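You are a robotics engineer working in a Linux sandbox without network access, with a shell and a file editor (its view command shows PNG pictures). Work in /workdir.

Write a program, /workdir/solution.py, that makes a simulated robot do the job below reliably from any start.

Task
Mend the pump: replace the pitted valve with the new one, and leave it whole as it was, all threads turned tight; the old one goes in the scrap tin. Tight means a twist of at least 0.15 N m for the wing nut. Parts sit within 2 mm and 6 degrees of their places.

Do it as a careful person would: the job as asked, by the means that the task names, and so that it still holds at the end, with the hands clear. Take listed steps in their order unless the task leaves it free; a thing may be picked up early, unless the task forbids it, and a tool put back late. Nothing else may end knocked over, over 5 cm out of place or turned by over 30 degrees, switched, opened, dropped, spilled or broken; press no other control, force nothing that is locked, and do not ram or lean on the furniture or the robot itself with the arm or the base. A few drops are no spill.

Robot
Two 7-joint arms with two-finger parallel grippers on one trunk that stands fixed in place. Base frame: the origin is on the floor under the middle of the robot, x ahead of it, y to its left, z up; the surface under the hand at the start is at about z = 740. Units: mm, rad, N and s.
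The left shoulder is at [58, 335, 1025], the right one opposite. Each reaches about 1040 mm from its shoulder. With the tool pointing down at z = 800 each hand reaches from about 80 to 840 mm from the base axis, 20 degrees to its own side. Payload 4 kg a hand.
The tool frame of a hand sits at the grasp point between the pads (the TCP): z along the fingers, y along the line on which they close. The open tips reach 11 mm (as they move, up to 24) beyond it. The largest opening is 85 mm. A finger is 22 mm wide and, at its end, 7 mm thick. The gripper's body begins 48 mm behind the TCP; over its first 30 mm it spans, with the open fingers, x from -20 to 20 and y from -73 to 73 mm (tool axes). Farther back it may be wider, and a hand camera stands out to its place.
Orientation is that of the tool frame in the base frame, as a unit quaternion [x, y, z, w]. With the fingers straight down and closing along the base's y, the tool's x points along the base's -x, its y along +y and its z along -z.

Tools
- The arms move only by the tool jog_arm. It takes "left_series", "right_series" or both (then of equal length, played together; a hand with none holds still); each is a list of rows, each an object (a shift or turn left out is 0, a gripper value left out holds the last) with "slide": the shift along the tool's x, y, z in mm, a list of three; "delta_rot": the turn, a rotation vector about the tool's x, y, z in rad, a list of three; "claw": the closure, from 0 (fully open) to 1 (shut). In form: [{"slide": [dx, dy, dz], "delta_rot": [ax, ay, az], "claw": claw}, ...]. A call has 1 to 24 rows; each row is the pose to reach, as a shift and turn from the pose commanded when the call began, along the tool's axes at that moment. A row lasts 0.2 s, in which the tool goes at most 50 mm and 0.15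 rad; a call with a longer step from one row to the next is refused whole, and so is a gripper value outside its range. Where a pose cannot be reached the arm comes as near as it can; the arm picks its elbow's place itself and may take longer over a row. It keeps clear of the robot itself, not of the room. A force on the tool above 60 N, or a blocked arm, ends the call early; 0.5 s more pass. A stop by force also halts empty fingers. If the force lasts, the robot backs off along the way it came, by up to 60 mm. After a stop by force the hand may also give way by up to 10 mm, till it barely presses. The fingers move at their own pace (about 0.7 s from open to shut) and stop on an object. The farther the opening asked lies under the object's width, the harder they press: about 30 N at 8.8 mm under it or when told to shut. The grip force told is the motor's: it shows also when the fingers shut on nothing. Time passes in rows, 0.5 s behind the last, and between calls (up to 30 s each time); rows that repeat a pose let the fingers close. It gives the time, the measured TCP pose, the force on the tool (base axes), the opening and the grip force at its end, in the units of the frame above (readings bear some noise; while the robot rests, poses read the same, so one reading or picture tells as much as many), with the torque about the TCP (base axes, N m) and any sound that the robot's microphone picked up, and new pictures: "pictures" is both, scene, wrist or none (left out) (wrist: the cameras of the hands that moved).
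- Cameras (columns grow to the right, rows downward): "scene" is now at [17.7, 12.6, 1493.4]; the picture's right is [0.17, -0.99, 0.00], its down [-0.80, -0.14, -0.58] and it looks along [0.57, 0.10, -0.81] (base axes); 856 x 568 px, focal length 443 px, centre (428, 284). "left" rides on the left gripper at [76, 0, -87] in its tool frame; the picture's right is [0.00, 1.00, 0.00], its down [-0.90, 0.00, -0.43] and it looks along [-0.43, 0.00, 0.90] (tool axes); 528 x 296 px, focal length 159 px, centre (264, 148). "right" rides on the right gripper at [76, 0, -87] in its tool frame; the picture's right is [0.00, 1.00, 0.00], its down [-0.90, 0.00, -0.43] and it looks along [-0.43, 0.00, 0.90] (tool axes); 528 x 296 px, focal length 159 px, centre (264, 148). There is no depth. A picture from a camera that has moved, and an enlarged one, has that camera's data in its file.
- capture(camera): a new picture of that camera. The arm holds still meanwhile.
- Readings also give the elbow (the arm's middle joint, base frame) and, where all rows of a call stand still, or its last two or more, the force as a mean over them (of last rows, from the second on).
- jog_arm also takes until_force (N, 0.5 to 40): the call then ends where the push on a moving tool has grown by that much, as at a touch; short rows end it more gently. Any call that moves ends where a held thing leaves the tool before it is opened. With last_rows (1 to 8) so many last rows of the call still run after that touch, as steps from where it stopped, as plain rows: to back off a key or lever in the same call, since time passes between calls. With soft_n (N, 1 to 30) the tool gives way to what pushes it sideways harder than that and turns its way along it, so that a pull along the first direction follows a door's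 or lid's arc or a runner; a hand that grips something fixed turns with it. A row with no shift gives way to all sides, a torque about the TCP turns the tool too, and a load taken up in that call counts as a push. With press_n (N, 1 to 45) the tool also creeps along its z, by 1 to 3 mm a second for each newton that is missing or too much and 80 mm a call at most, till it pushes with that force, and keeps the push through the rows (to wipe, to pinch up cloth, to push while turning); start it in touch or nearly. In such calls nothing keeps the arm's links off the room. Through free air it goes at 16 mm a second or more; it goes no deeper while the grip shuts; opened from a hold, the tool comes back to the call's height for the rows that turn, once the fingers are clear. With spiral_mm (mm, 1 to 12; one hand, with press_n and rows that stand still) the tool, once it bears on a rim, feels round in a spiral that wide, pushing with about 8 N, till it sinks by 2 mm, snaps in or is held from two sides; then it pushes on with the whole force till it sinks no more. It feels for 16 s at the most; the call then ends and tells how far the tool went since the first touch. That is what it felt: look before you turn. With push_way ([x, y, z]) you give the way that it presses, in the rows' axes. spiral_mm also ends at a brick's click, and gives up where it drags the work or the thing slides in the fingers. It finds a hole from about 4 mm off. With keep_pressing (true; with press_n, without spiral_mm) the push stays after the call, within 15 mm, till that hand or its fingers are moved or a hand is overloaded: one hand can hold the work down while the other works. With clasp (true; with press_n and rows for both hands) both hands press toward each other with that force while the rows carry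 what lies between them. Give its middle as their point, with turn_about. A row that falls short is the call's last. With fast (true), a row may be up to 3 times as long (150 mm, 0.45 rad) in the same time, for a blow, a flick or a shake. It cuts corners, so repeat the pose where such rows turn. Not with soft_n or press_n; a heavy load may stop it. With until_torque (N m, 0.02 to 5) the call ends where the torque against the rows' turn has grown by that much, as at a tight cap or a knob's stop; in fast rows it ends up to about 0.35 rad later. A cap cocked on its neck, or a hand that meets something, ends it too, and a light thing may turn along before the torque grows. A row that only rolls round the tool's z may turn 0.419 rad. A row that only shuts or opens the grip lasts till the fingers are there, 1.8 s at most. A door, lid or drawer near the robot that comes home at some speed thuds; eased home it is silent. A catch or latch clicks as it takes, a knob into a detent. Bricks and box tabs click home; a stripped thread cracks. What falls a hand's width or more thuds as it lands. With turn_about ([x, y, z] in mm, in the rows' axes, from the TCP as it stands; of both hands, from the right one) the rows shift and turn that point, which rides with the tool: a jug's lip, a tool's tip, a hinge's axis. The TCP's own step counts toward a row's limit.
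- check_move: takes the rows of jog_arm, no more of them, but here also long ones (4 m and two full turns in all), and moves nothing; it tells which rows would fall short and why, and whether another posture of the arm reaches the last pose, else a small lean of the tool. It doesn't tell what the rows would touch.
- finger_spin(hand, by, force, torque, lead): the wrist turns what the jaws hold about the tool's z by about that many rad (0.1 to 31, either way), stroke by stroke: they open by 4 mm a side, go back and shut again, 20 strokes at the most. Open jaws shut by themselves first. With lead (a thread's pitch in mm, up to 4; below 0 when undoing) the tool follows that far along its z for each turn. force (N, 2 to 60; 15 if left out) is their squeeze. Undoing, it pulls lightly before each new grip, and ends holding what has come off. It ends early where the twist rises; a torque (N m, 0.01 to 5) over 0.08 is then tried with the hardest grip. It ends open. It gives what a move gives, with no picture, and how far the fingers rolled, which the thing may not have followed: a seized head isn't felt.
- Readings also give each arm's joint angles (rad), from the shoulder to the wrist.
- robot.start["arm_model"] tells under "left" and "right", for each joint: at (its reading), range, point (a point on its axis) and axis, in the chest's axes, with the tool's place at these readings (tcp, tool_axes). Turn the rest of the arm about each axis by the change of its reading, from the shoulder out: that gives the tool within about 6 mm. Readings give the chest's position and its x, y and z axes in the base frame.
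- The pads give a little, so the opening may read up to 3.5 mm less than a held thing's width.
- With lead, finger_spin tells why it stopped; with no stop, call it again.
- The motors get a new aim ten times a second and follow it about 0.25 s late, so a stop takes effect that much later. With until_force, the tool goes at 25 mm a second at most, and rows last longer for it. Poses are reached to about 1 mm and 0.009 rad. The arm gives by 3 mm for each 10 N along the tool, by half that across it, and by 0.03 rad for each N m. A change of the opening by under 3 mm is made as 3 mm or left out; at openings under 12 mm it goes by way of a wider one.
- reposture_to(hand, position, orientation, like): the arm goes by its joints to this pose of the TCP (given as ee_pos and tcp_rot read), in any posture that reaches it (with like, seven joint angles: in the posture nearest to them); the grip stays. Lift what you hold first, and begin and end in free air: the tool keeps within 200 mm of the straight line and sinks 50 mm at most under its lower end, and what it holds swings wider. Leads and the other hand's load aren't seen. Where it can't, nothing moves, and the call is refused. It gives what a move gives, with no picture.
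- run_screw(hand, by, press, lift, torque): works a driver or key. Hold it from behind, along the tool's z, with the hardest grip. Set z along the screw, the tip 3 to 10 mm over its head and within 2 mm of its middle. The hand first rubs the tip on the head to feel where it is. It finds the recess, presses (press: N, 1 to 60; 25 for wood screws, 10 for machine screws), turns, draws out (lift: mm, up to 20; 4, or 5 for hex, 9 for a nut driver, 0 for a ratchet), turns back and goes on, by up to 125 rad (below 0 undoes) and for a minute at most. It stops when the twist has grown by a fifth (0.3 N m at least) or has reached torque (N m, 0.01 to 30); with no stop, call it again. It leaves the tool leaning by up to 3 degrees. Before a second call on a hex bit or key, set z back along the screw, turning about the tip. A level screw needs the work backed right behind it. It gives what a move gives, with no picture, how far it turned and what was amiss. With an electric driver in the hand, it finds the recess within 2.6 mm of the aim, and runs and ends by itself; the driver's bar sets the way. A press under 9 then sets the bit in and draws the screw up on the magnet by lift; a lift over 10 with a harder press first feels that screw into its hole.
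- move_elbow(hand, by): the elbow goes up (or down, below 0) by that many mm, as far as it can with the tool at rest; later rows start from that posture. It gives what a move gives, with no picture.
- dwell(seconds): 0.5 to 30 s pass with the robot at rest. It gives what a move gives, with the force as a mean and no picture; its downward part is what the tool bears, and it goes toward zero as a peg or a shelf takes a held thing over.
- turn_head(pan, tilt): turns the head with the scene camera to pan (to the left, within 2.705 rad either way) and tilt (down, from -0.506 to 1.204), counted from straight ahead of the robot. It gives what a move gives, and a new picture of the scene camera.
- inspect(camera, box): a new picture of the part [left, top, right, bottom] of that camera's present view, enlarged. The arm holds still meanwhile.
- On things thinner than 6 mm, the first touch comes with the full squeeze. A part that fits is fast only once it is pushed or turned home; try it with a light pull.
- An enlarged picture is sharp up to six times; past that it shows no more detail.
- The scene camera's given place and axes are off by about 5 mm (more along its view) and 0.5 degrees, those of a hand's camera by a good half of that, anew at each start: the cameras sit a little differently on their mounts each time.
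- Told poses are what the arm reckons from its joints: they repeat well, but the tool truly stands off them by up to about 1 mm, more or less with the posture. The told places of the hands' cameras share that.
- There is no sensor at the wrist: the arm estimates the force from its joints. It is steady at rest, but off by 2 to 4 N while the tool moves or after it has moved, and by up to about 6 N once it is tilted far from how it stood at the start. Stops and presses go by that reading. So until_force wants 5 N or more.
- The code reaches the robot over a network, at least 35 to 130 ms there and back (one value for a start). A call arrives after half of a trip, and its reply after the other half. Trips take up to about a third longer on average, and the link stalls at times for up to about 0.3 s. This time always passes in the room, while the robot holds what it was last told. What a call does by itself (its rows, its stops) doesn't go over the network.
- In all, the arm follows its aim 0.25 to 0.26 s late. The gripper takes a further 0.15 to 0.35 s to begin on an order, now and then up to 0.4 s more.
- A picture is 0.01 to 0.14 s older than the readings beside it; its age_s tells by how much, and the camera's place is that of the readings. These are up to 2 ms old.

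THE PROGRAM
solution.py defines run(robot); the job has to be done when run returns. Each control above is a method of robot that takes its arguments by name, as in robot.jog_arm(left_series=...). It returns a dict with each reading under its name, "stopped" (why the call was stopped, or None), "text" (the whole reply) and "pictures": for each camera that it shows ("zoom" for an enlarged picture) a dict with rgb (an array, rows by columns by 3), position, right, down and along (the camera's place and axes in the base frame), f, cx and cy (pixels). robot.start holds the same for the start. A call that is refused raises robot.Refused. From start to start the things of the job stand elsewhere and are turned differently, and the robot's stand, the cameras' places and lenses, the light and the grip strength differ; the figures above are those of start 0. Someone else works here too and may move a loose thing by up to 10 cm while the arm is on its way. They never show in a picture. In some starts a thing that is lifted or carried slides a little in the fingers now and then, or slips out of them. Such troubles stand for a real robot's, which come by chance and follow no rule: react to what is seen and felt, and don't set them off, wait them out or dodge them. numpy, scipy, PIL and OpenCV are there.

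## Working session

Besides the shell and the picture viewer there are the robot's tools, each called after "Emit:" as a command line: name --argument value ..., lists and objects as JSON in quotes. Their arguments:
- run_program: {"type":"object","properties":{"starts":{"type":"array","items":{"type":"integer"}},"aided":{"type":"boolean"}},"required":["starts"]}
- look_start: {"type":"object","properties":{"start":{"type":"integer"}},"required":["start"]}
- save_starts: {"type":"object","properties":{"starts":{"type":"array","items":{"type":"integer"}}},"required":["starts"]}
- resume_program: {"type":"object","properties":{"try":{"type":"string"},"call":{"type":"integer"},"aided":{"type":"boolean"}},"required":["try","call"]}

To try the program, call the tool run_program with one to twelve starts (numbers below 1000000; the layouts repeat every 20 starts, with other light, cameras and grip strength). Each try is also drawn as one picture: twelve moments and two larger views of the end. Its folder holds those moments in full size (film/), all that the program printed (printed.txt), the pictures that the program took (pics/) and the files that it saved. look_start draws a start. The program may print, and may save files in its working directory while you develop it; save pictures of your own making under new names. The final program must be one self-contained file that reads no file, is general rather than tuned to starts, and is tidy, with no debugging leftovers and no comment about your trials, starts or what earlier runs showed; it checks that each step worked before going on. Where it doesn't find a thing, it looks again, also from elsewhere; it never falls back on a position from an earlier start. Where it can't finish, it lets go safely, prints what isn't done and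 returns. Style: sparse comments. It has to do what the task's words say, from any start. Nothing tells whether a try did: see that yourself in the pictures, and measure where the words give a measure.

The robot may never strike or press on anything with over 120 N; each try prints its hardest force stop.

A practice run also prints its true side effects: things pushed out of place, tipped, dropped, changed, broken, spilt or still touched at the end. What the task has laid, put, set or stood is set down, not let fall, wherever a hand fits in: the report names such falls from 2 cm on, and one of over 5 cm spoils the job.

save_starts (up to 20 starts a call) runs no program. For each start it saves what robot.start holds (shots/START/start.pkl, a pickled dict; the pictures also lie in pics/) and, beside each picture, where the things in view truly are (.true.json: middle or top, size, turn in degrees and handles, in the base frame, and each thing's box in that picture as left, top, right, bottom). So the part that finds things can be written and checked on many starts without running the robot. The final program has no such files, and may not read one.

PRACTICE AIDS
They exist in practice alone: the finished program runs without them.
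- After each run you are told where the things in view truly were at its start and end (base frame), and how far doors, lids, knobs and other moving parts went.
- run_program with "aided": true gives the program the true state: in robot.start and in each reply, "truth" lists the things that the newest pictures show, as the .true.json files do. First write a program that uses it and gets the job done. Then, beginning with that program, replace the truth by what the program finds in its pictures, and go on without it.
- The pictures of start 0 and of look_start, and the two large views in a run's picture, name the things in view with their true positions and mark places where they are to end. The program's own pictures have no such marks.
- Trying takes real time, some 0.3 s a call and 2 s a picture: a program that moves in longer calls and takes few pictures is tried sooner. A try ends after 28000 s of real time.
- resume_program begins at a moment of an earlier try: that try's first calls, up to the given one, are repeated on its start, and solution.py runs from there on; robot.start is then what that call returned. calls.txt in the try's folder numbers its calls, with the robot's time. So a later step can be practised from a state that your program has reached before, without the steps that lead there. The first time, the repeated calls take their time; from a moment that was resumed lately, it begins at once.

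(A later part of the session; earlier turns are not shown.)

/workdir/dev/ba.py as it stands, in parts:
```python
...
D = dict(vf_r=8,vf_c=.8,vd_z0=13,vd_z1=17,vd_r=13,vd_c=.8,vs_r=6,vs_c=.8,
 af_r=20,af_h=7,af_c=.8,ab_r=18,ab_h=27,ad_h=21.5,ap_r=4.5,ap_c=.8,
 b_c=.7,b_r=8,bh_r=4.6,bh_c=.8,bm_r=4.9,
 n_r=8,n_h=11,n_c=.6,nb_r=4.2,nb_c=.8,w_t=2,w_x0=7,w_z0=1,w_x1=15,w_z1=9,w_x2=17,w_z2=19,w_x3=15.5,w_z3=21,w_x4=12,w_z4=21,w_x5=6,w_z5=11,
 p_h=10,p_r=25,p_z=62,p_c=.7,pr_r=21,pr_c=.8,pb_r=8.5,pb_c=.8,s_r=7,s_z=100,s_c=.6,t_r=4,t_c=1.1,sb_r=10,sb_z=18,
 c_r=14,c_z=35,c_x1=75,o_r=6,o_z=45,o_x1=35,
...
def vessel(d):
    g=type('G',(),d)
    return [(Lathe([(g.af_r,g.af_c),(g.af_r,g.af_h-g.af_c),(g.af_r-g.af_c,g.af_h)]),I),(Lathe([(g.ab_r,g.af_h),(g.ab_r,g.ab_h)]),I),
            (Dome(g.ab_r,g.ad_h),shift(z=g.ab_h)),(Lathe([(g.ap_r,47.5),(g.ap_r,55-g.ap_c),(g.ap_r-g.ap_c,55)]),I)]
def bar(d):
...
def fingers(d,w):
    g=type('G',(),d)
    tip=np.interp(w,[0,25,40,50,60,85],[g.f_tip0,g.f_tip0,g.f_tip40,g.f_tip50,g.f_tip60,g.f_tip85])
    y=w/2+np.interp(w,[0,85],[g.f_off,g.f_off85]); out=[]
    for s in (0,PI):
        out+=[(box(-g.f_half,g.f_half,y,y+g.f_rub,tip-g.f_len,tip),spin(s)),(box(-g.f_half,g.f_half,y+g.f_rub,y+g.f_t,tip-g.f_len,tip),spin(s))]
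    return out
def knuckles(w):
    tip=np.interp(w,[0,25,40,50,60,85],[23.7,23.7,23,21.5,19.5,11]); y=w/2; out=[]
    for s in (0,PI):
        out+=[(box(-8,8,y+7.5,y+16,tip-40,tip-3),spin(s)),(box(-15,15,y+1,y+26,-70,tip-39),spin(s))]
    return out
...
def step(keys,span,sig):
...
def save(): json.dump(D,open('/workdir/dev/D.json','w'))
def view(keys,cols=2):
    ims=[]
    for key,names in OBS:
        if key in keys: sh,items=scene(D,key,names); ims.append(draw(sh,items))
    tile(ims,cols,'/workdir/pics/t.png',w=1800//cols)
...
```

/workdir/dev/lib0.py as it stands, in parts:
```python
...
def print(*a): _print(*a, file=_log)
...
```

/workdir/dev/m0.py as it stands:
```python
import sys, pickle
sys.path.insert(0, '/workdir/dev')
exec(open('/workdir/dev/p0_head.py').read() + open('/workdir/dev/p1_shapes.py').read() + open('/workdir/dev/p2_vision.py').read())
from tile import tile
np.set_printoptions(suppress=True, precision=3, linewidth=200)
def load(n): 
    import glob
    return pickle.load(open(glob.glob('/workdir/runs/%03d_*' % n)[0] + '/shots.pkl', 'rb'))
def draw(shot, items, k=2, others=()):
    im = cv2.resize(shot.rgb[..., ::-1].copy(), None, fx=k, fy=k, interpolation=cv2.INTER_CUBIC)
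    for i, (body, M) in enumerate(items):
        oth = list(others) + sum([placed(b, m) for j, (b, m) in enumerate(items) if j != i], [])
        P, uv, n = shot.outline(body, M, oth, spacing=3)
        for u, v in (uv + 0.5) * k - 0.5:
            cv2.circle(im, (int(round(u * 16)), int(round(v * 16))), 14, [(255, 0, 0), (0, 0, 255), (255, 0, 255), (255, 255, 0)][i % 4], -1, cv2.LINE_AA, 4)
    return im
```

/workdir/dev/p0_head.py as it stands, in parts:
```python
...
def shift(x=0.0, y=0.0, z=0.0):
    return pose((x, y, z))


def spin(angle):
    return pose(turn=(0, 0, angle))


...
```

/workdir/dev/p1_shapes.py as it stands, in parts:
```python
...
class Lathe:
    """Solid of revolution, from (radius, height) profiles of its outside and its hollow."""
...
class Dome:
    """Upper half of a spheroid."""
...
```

View /workdir/pics/t.png

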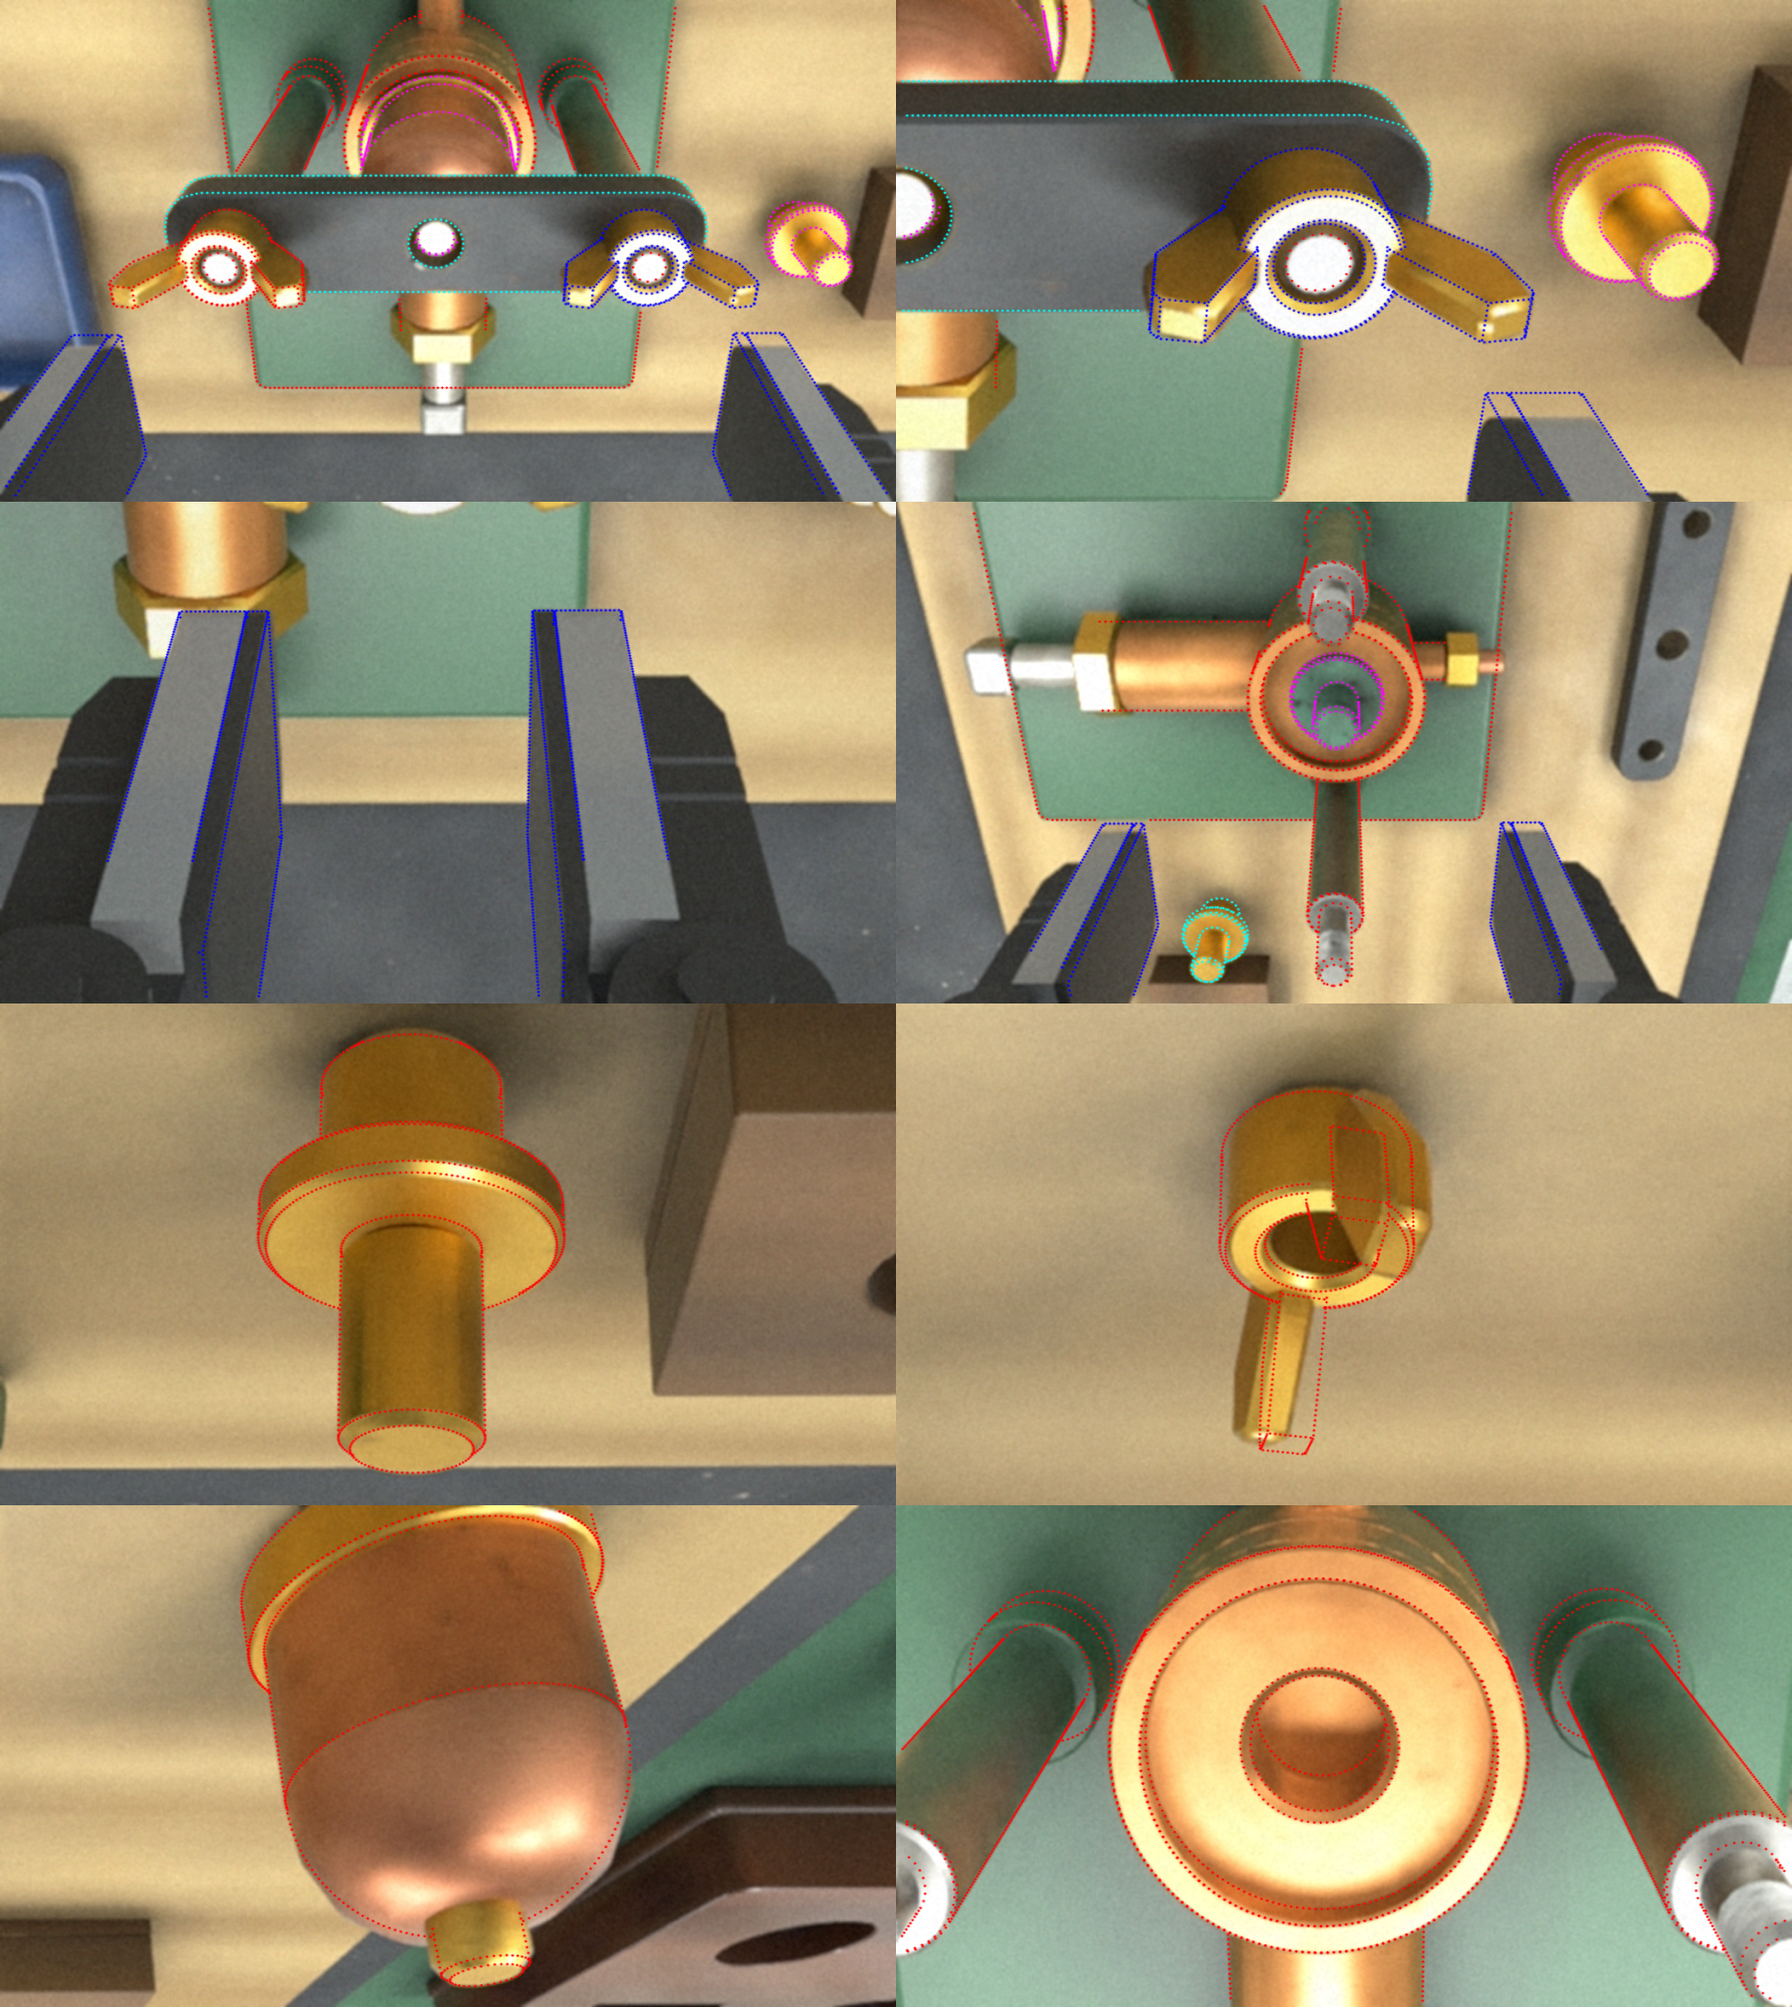

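```bash
cd /workdir; python3 - <<'E'
s=open('dev/ba.py').read()
s=s.replace("""(Dome(g.ab_r,g.ad_h),shift(z=g.ab_h)),(Lathe([(g.ap_r,47.5)""","""(Lathe([(g.ab_r,g.ab_h),(g.ad_1,35),(g.ad_2,40),(g.ad_3,44.5),(g.ad_4,47),(g.ap_r,48.3)],rings=[]),I),(Lathe([(g.ap_r,48.3)""")
s=s.replace("tip=np.interp(w,[0,25,40,50,60,85],[g.f_tip0,g.f_tip0,g.f_tip40,g.f_tip50,g.f_tip60,g.f_tip85])","tip=g.f_tip0-57.2+np.sqrt(57.2**2-(w/2-g.f_a)**2)")
s=s.replace("out+=[(box(-8,8,y+7.5,y+16,tip-40,tip-3),spin(s)),(box(-15,15,y+1,y+26,-70,tip-39),spin(s))]","out+=[(box(-8,8,y+7.5,y+14,tip-40,tip-6),spin(s)),(box(-13,13,y+2,y+24,-70,tip-46),spin(s))]")
open('dev/ba.py','w').write(s)
E
cat > /tmp/a.py <<'E'
exec(open('/workdir/dev/ba.py').read())
for k in ('f_tip40','f_tip50','f_tip60','f_tip85','ad_h'): D.pop(k,None)
D.update(f_a=5.3,f_tip0=20.6,N1_c=-6.5,N1_y=0,ad_1=17.6,ad_2=16.2,ad_3=13,ad_4=9.5,vd_z1=18,p_c=.3,pr_c=.3,af_c=.4,s_c=.4,sb_z=22,c_z=32)
pos=['N1_x','N1_y','N1_c','f_a','f_tip0','ad_1','ad_2','ad_3','ad_4']
for s in (10,7,5): step(pos,s,sig)
allk=[k for k in D if k not in ('p_c','pr_c','af_c','s_c')]
for s in (4,3,2.5,2,2): step(allk,s,sig)
save()
print({k:round(v,2) for k,v in D.items() if not (k[0]=='s' and k[1].isdigit())})
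view([(9,7),(3,15),(3,13),(9,4),(8,8),(9,2),(9,3),(8,4)])
E
time python3 /tmp/a.py
```

```text
span 10 agree 0.536
span 7 agree 0.560
span 5 agree 0.575
span 4 agree 0.581
span 3 agree 0.606
span 2.5 agree 0.613
span 2 agree 0.616
span 2 agree 0.618
{'vf_r': 7.91, 'vf_c': 1.65, 'vd_z0': 12.99, 'vd_z1': 17.86, 'vd_r': 12.99, 'vd_c': 0.76, 'vs_r': 5.98, 'vs_c': 0.99, 'af_r': 19.99, 'af_h': 7.99, 'af_c': 0.4, 'ab_r': 17.92, 'ab_h': 29.84, 'ap_r': 4.15, 'ap_c': 0.52, 'b_c': 0.7, 'b_r': 7.76, 'bh_r': 4.3, 'bh_c': 0.8, 'bm_r': 5.42, 'n_r': 8.03, 'n_h': 9.95, 'n_c': 0.51, 'nb_r': 4.28, 'nb_c': 0.81, 'w_t': 2.01, 'w_x0': 7.9, 'w_z0': 0.25, 'w_x1': 15.91, 'w_z1': 11.53, 'w_x2': 16.94, 'w_z2': 17.97, 'w_x3': 16.43, 'w_z3': 18.79, 'w_x4': 12.5, 'w_z4': 19.87, 'w_x5': 6.12, 'w_z5': 9.74, 'p_h': 9.18, 'p_r': 24.44, 'p_z': 61.76, 'p_c': 0.3, 'pr_r': 20.62, 'pr_c': 0.3, 'pb_r': 8.32, 'pb_c': 1.18, 's_r': 6.92, 's_z': 103.69, 's_c': 0.4, 't_r': 3.98, 't_c': 0.92, 'sb_r': 9.96, 'sb_z': 20.56, 'c_r': 13.92, 'c_z': 30.83, 'c_x1': 75.0, 'o_r': 5.9, 'o_z': 26.05, 'o_x1': 35.0, 'f_t': 6.66, 'f_rub': 1.57, 'f_len': 35.81, 'f_half': 10.89, 'f_tip0': 20.66, 'f_off': -0.06, 'f_off85': 0.01, 'mx': 3.69, 'my': 0.38, 'mz': 3.51, 'ma': 0.47, 'mb': -0.04, 'mc': 0.28, 'ox': 0.07, 'oy': -0.22, 'oz': 0.22, 'V3_x': -0.0, 'V3_y': -0.01, 'B3_x': 0.1, 'B3_y': 0.03, 'B3_c': 0.01, 'NL_x': 0.09, 'NL_y': 0.03, 'NL_c': 0.02, 'NR_x': 0.11, 'NR_y': 0.05, 'NR_c': -0.0, 'N1_x': -0.28, 'N1_y': 0.72, 'N1_c': -8.09, 'B1_x': -0.6, 'B1_y': -0.18, 'B1_c': 0.05, 'V1_x': 0.16, 'V1_y': 0.67, 'OV_x': -0.53, 'OV_y': -0.09, 'NV2_x': 0.15, 'NV2_y': -0.12, 'P8_x': -0.38, 'P8_y': -0.13, 'P8_c': 0.02, 'f_a': 5.9, 'ad_1': 17.51, 'ad_2': 16.01, 'ad_3': 13.64, 'ad_4': 10.36}
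real	1m13.694s
user	1m30.040s
sys	0m0.230s
```

View /workdir/pics/t.png

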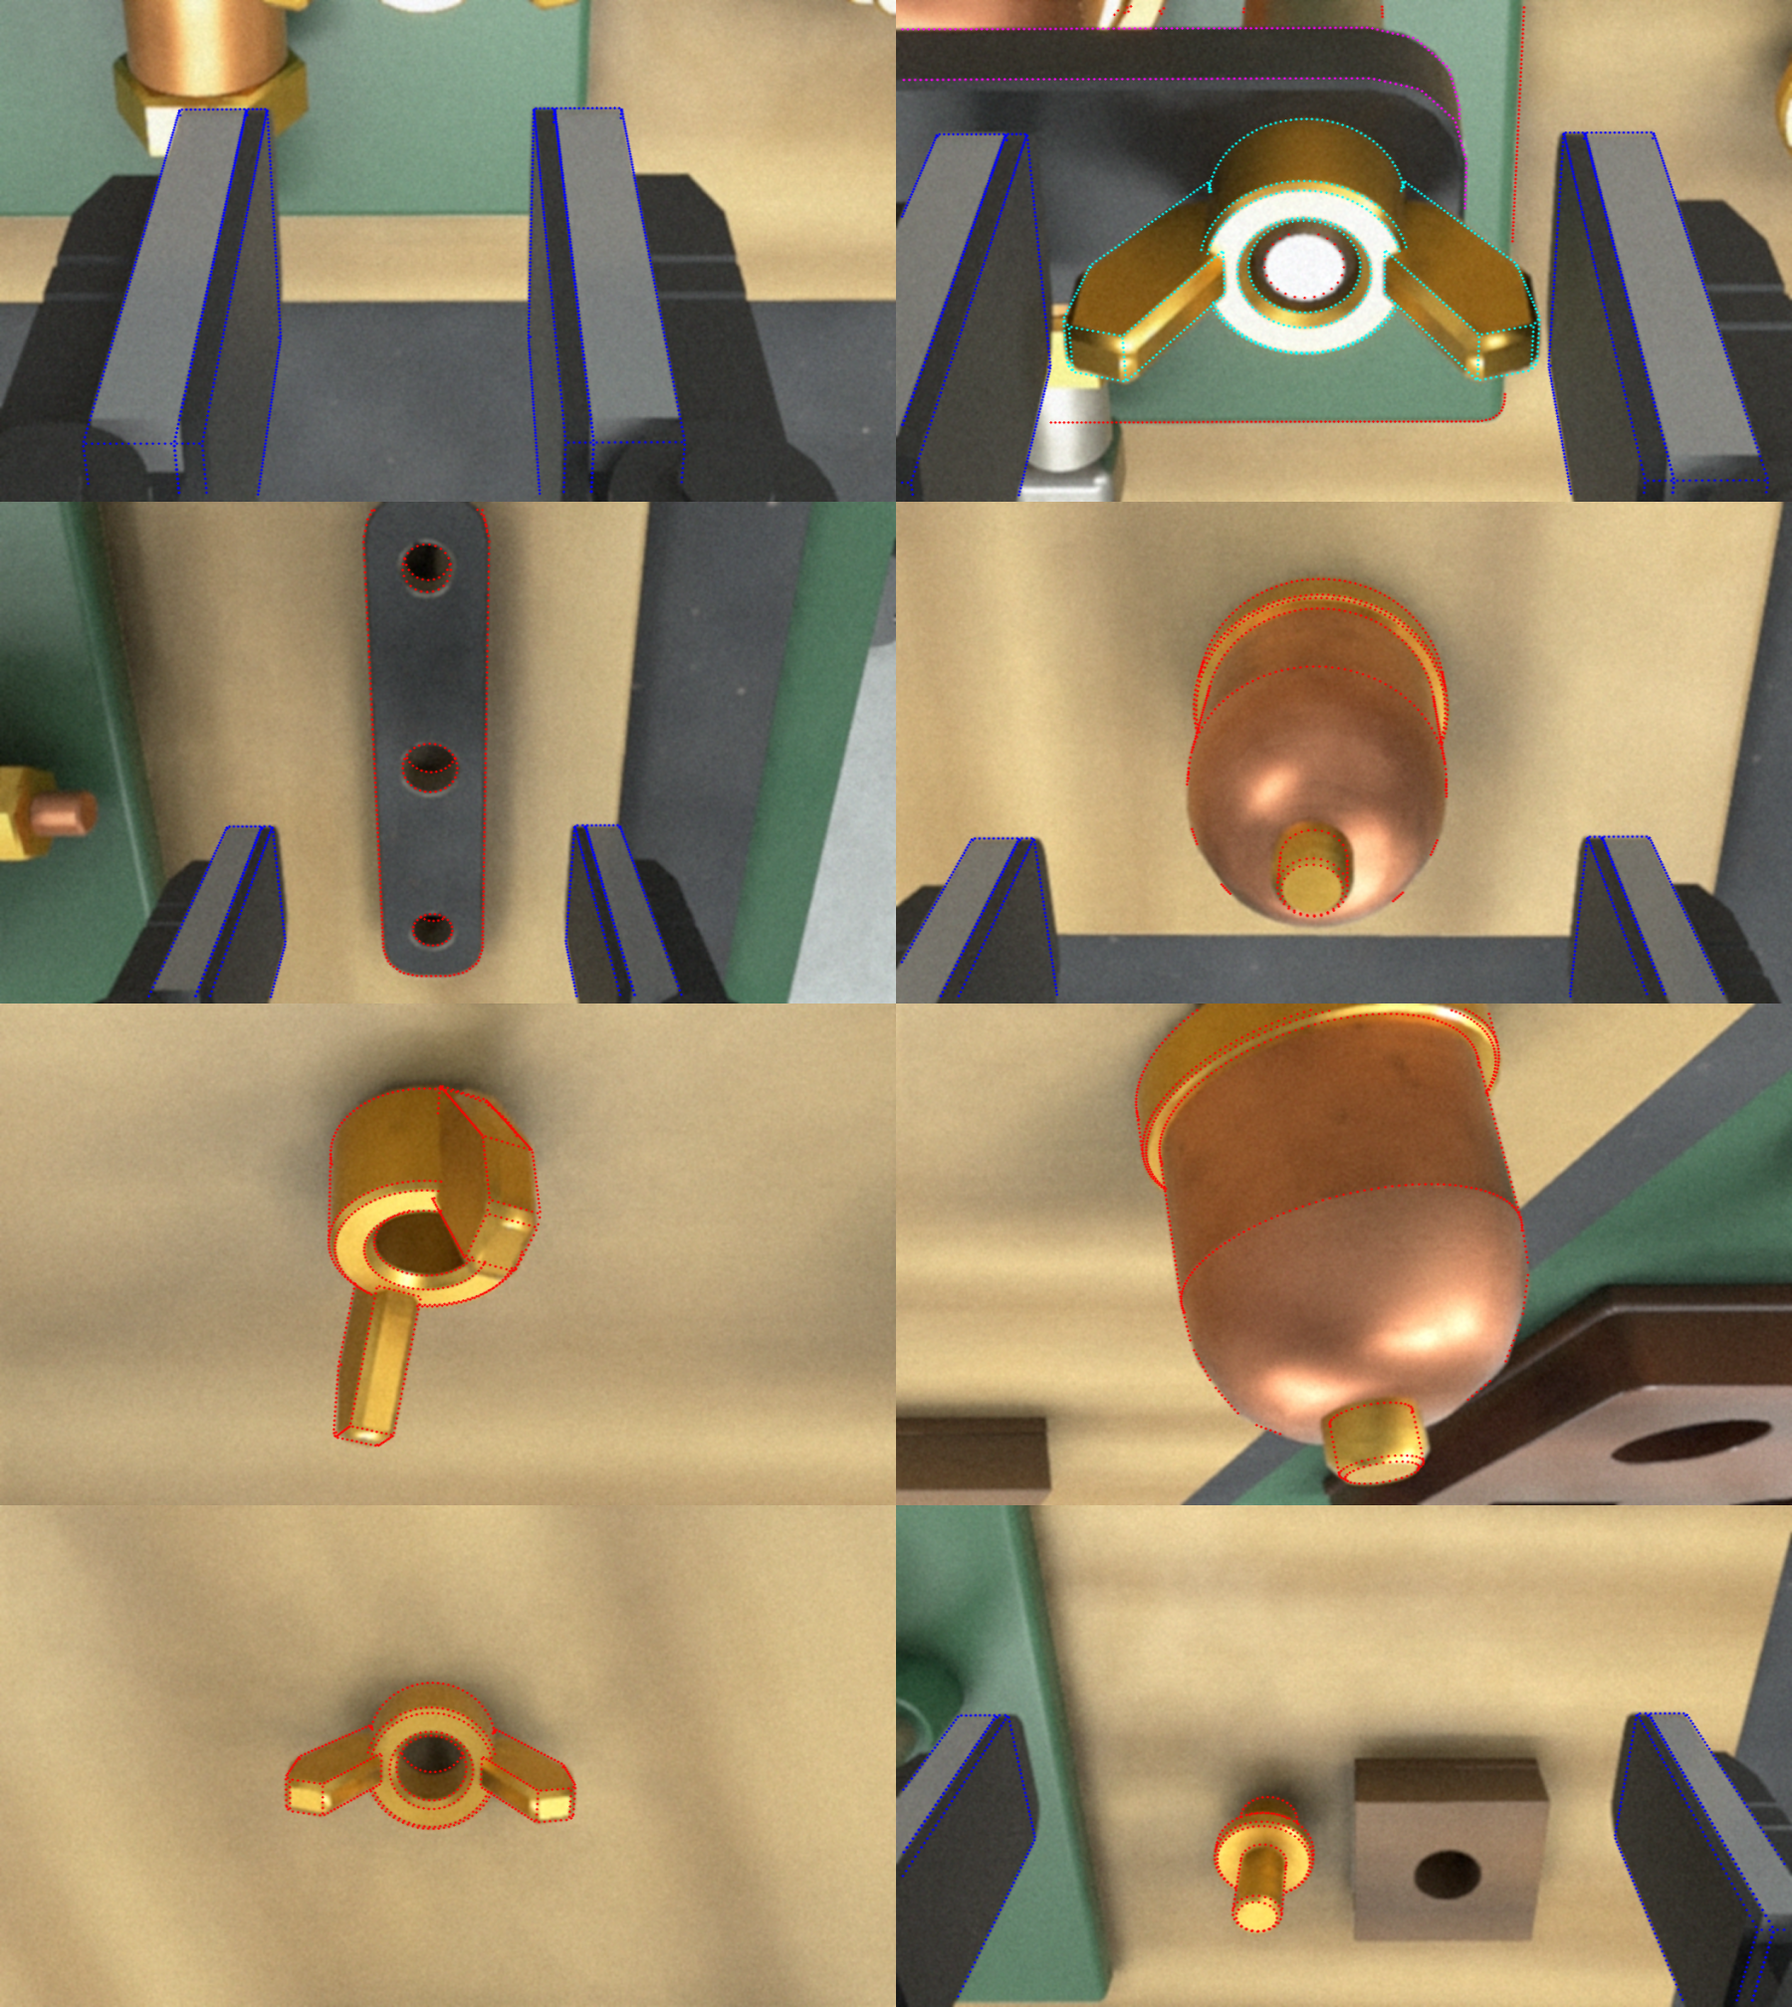

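```bash
cd /workdir
python3 - <<'E'
import pickle, json, numpy as np
s=pickle.load(open('shots/1/start.pkl','rb'))
print(s['text'])
for k in ('left','right'):
    print(k, s['arm_model'][k])
for n in range(20):
    s=pickle.load(open('shots/%d/start.pkl'%n,'rb'))
    T={t['name']:t for t in json.load(open('shots/%d/pics/000_scene.true.json'%n))['things']}
    g=lambda k:(T[k]['centre'],T[k]['yaw'],T[k]['tilt']) if k in T else None
    print(n,g('clamp bar'),g('new valve'),g('scrap tin'),s['chest position'],s['left_ee_pos'],s['left_joint angles'][6],s['right_ee_pos'],s['right_joint angles'][6],s['head pan, tilt'],round(s['pictures']['scene']['f']),s['pictures']['left']['f'],s['pictures']['right']['f'])
E
ls runs/015_start1; tail -32 runs/015_start1/log.txt | cut -c1-260
```

```text
time: 0.0
left_ee_pos: [439.7, 136.0, 1128.0]
left_tcp_rot: [0.0, 1.0, -0.001, -0.001]
left_force: [0.0, 0.0, 0.0]
left_moment: [0.0, -0.01, 0.0]
left_gripper_width: 85.2
left_grasp_force: 0.2
left_joint angles: [0.084, 0.319, -0.569, 1.262, 0.169, 1.607, 2.517]
left_elbow: [189.0, 326.0, 1424.8]
right_ee_pos: [436.9, -141.9, 1120.8]
right_tcp_rot: [-0.001, 1.0, 0.0, 0.0]
right_force: [-0.2, 0.1, 0.1]
right_moment: [-0.01, -0.04, 0.01]
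right_gripper_width: 85.2
right_grasp_force: 0.0
right_joint angles: [0.023, 0.318, -0.637, 1.302, 0.187, 1.581, 2.508]
right_elbow: [188.0, -334.2, 1425.9]
chest position: [-0.2, 0.1, 1025.0]
chest axes: [[1.0, 0.0004, 0.0], [-0.0004, 1.0, 0.0], [0.0, 0.0, 1.0]]
head pan, tilt: [0.042, 0.915]
left {'at': [0.08447, 0.31992, -0.56968, 1.26205, 0.1686, 1.60727, 2.51676], 'range': [[-3.05433, 3.05433], [-2.19911, 2.19911], [-3.05433, 3.05433], [0.03491, 2.53073], [-3.05433, 3.05433], [-2.04204, 2.04204], [-3.05433, 3.05433]], 'point': [[60.0, 330.0, -128.4], [60.5, 335.4, 0.0], [126.9, 336.1, 199.7], [189.1, 325.5, 400.5], [354.4, 198.6, 409.1], [440.2, 136.5, 412.9], [439.8, 136.1, 245.5]], 'axis': [[0.0, 0.0, -1.0], [0.0844, 0.9964, 0.0], [0.3134, -0.0266, 0.9493], [0.5813, 0.7958, -0.1697], [0.8106, -0.5845, 0.0361], [0.5849, 0.8111, -0.002], [-0.0015, -0.0014, -1.0]], 'slides': [False, False, False, False, False, False, False], 'tcp': [439.6, 136.0, 103.4], 'tool_axes': [[-1.0, -0.0002, 0.0015], [-0.0002, 1.0, -0.0014], [-0.0015, -0.0014, -1.0]]}
right {'at': [0.02304, 0.31695, -0.6367, 1.30219, 0.18605, 1.58144, 2.50856], 'range': [[-3.05433, 3.05433], [-2.19911, 2.19911], [-3.05433, 3.05433], [0.03491, 2.53073], [-3.05433, 3.05433], [-2.04204, 2.04204], [-3.05433, 3.05433]], 'point': [[60.0, -330.0, -128.4], [60.1, -335.4, 0.0], [125.8, -340.2, 199.9], [187.7, -333.7, 401.0], [351.9, -205.3, 404.4], [437.2, -142.4, 405.5], [437.1, -142.2, 238.0]], 'axis': [[0.0, 0.0, 1.0], [-0.0231, 0.9997, 0.0], [-0.3117, -0.0072, -0.9502], [-0.5833, 0.7908, 0.1853], [-0.8059, -0.592, -0.0105], [-0.592, 0.8059, 0.0004], [0.0003, -0.0003, 1.0]], 'slides': [False, False, False, False, False, False, False], 'tcp': [437.0, -142.2, 96.0], 'tool_axes': [[-1.0, -0.0005, 0.0003], [-0.0005, 1.0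, 0.0003], [-0.0003, 0.0003, -1.0]]}
0 ([615.0, 50.0, 864.0], -90.0, 0) ([721.0, 251.0, 773.0], -132.0, 0) ([625.0, -89.0, 766.0], -86.0, 0) [-0.1, -0.0, 1024.9] [455.0, 297.2, 1087.4] 2.883 [435.3, -146.7, 1076.8] 2.492 [0.171, 0.949] 443 159.3 159.3
1 ([515.0, 0.0, 864.0], -90.0, 0) ([565.0, 121.0, 773.0], 31.0, 0) ([580.0, -175.0, 766.0], -90.0, 0) [-0.2, 0.1, 1025.0] [439.7, 136.0, 1128.0] 2.517 [436.9, -141.9, 1120.8] 2.508 [0.042, 0.915] 364 159.3 159.3
2 ([465.0, 0.0, 864.0], -90.0, 0) ([449.0, 229.0, 773.0], 159.0, 0) ([530.0, -175.0, 766.0], -90.0, 0) [0.1, 0.0, 1024.8] [348.9, 139.2, 1158.8] 2.515 [360.4, -109.6, 1171.2] 2.499 [0.124, 0.972] 376 159.3 159.3
3 ([465.0, -100.0, 864.0], -90.0, 0) ([584.0, 55.0, 773.0], -68.0, 0) ([530.0, -275.0, 766.0], -90.0, 0) [0.1, -0.0, 1024.8] [441.2, 129.8, 1069.0] 2.468 [437.4, -322.2, 1091.3] 2.512 [-0.11, 0.942] 380 159.3 159.3
4 ([665.0, -50.0, 864.0], -90.0, 0) ([600.0, 58.0, 773.0], -125.0, 0) None [-0.0, -0.0, 1024.7] [445.9, 112.1, 1071.8] 2.485 [409.8, -209.1, 1149.9] 2.555 [-0.091, 0.829] 346 159.3 159.3
5 ([565.0, -100.0, 864.0], -90.0, 0) ([491.0, 4.0, 773.0], 12.0, 0) ([630.0, -275.0, 766.0], -90.0, 0) [-0.0, 0.1, 1024.8] [440.0, 131.7, 1090.2] 2.485 [426.9, -336.6, 1081.9] 2.395 [-0.173, 0.904] 328 159.3 159.3
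6 ([515.0, 0.0, 864.0], -90.0, 0) ([619.0, 282.0, 754.0], 70.0, 120) ([580.0, -175.0, 766.0], -90.0, 0) [-0.0, -0.1, 1024.8] [400.5, 226.3, 1125.6] 2.784 [413.5, -201.0, 1139.8] 2.576 [-0.063, 0.935] 372 159.3 159.3
7 ([565.0, -100.0, 864.0], -90.0, 0) ([553.0, 71.0, 767.0], -105.0, 111) ([575.0, -239.0, 766.0], 7.0, 0) [0.0, -0.2, 1024.7] [447.2, 107.4, 1105.3] 2.492 [406.1, -216.0, 1156.0] 2.566 [-0.033, 0.895] 326 159.3 159.3
8 ([665.0, 50.0, 864.0], -90.0, 0) ([580.0, 60.0, 773.0], 158.0, 0) None [0.1, -0.1, 1024.9] [415.9, 196.8, 1108.7] 2.634 [423.0, -181.2, 1094.3] 2.477 [0.033, 0.84] 392 159.3 159.3
9 ([465.0, 50.0, 864.0], -90.0, 0) ([448.0, 282.0, 773.0], -164.0, 0) ([530.0, -125.0, 766.0], -90.0, 0) [0.2, 0.1, 1024.8] [408.6, 211.5, 1129.8] 2.562 [369.5, -72.6, 1135.8] 2.447 [0.077, 0.963] 441 159.3 159.3
10 ([565.0, 50.0, 864.0], -90.0, 0) ([704.0, 148.0, 773.0], 76.0, 0) None [-0.1, -0.2, 1024.7] [411.3, 205.2, 1128.4] 2.662 [360.7, -104.1, 1144.9] 2.498 [-0.058, 0.717] 369 159.3 159.3
11 ([465.0, -50.0, 864.0], -90.0, 0) ([464.0, 147.0, 773.0], -162.0, 0) ([530.0, -225.0, 766.0], -90.0, 0) [0.0, 0.1, 1024.9] [362.6, 97.5, 1161.3] 2.456 [391.4, -240.8, 1137.8] 2.405 [-0.068, 0.96] 434 159.3 159.3
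12 ([465.0, 50.0, 864.0], -90.0, 0) ([373.0, 47.0, 773.0], 49.0, 0) ([530.0, -125.0, 766.0], -90.0, 0) [-0.1, -0.1, 1024.7] [423.5, 178.6, 1151.8] 2.651 [438.6, -137.3, 1114.3] 2.515 [-0.072, 1.059] 371 159.3 159.3
13 ([465.0, 50.0, 864.0], -90.0, 0) ([618.0, 229.0, 761.0], 150.0, 0) ([530.0, -125.0, 766.0], -90.0, 0) [-0.1, -0.1, 1024.8] [381.2, 256.6, 1142.9] 2.904 [444.2, -119.0, 1098.8] 2.454 [0.038, 0.935] 429 159.3 159.3
14 ([515.0, 100.0, 864.0], -90.0, 0) ([460.0, 225.0, 773.0], -79.0, 0) None [0.1, 0.1, 1025.0] [431.4, 330.3, 1074.9] 2.388 [357.0, -118.6, 1166.6] 2.517 [0.232, 0.89] 429 159.3 159.3
15 ([565.0, -100.0, 864.0], -90.0, 0) ([578.0, 28.0, 773.0], -11.0, 0) None [-0.1, 0.2, 1024.8] [448.2, 102.7, 1116.7] 2.491 [370.1, -272.7, 1134.1] 2.299 [-0.188, 0.867] 438 159.3 159.3
16 ([465.0, -50.0, 864.0], -90.0, 0) ([587.0, 134.0, 767.0], -92.0, 111) ([530.0, -225.0, 766.0], -90.0, 0) [-0.0, 0.2, 1024.9] [363.6, 98.3, 1143.5] 2.487 [421.9, -184.1, 1152.8] 2.651 [0.038, 0.949] 322 159.3 159.3
17 ([515.0, -100.0, 864.0], -90.0, 0) ([633.0, 130.0, 773.0], 162.0, 0) ([580.0, -275.0, 766.0], -90.0, 0) [0.2, 0.0, 1024.9] [367.3, 81.4, 1165.4] 2.452 [407.5, -212.8, 1125.8] 2.522 [-0.103, 0.899] 372 159.3 159.3
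18 ([565.0, 0.0, 864.0], -90.0, 0) ([596.0, 102.0, 773.0], 93.0, 0) ([630.0, -175.0, 766.0], -90.0, 0) [0.2, 0.1, 1024.9] [414.3, 199.3, 1100.9] 2.642 [402.4, -222.9, 1110.2] 2.342 [0.017, 0.867] 384 159.3 159.3
19 ([515.0, 50.0, 864.0], -90.0, 0) ([481.0, 180.0, 773.0], -34.0, 0) ([580.0, -125.0, 766.0], -90.0, 0) [0.1, -0.0, 1024.6] [420.4, 187.5, 1125.1] 2.606 [441.1, -130.5, 1088.5] 2.505 [-0.098, 0.984] 320 159.3 159.3
calls.txt
film
film.png
log.txt
pics
printed.txt
solution.py
back -1.218 -0.29
back -1.198 -0.22
undone yaw -1.198 Mz -0.22 w 15.9 [157.0, 131.0, -90.0] None []
undone yaw -0.698 Mz -0.13 w 15.6 [157.0, 132.0, -90.0] None []
tq 0.25 yaw -0.711 Mz -0.17 w 15.6 [157.0, 132.0, -90.0] stopped in row 2 (left hand): the torque grew by the amount asked; the commanded pose is now the measured one []
tq 0.40 yaw -1.211 Mz -0.18 w 15.9 [157.0, 132.0, -90.0] stopped in row 13 (left hand): the torque grew by the amount asked; the commanded pose is now the measured one []
tq 0.55 yaw -1.353 Mz -0.05 w 15.9 [157.0, 130.0, -90.0] stopped in row 5 (left hand): the torque grew by the amount asked; the commanded pose is now the measured one []
tq 0.70 yaw -1.402 Mz -0.12 w 15.9 [157.0, 127.0, -90.0] stopped in row 3 (left hand): the torque grew by the amount asked; the commanded pose is now the measured one []
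on -1.412 0.48
on -1.442 0.48
on -1.472 0.57
on -1.499 0.52
on -1.526 0.7
on -1.551 0.69
on -1.588 0.67
on -1.616 0.8
on -1.644 0.92
on -1.673 0.8
on yaw -1.673 Mz 0.8 w 16.5 [157.0, 114.0, -90.0] None []
back -1.670 0.31
back -1.657 0.14
back -1.639 -0.15
back -1.625 -0.21
back -1.605 -0.27
back -1.582 -0.21
back -1.568 -0.27
back -1.545 -0.29
back -1.523 -0.26
back -1.506 -0.32
back -1.487 -0.26
back -1.463 -0.3
undone yaw -1.463 Mz -0.3 w 15.9 [157.0, 114.0, -90.0] None []
```

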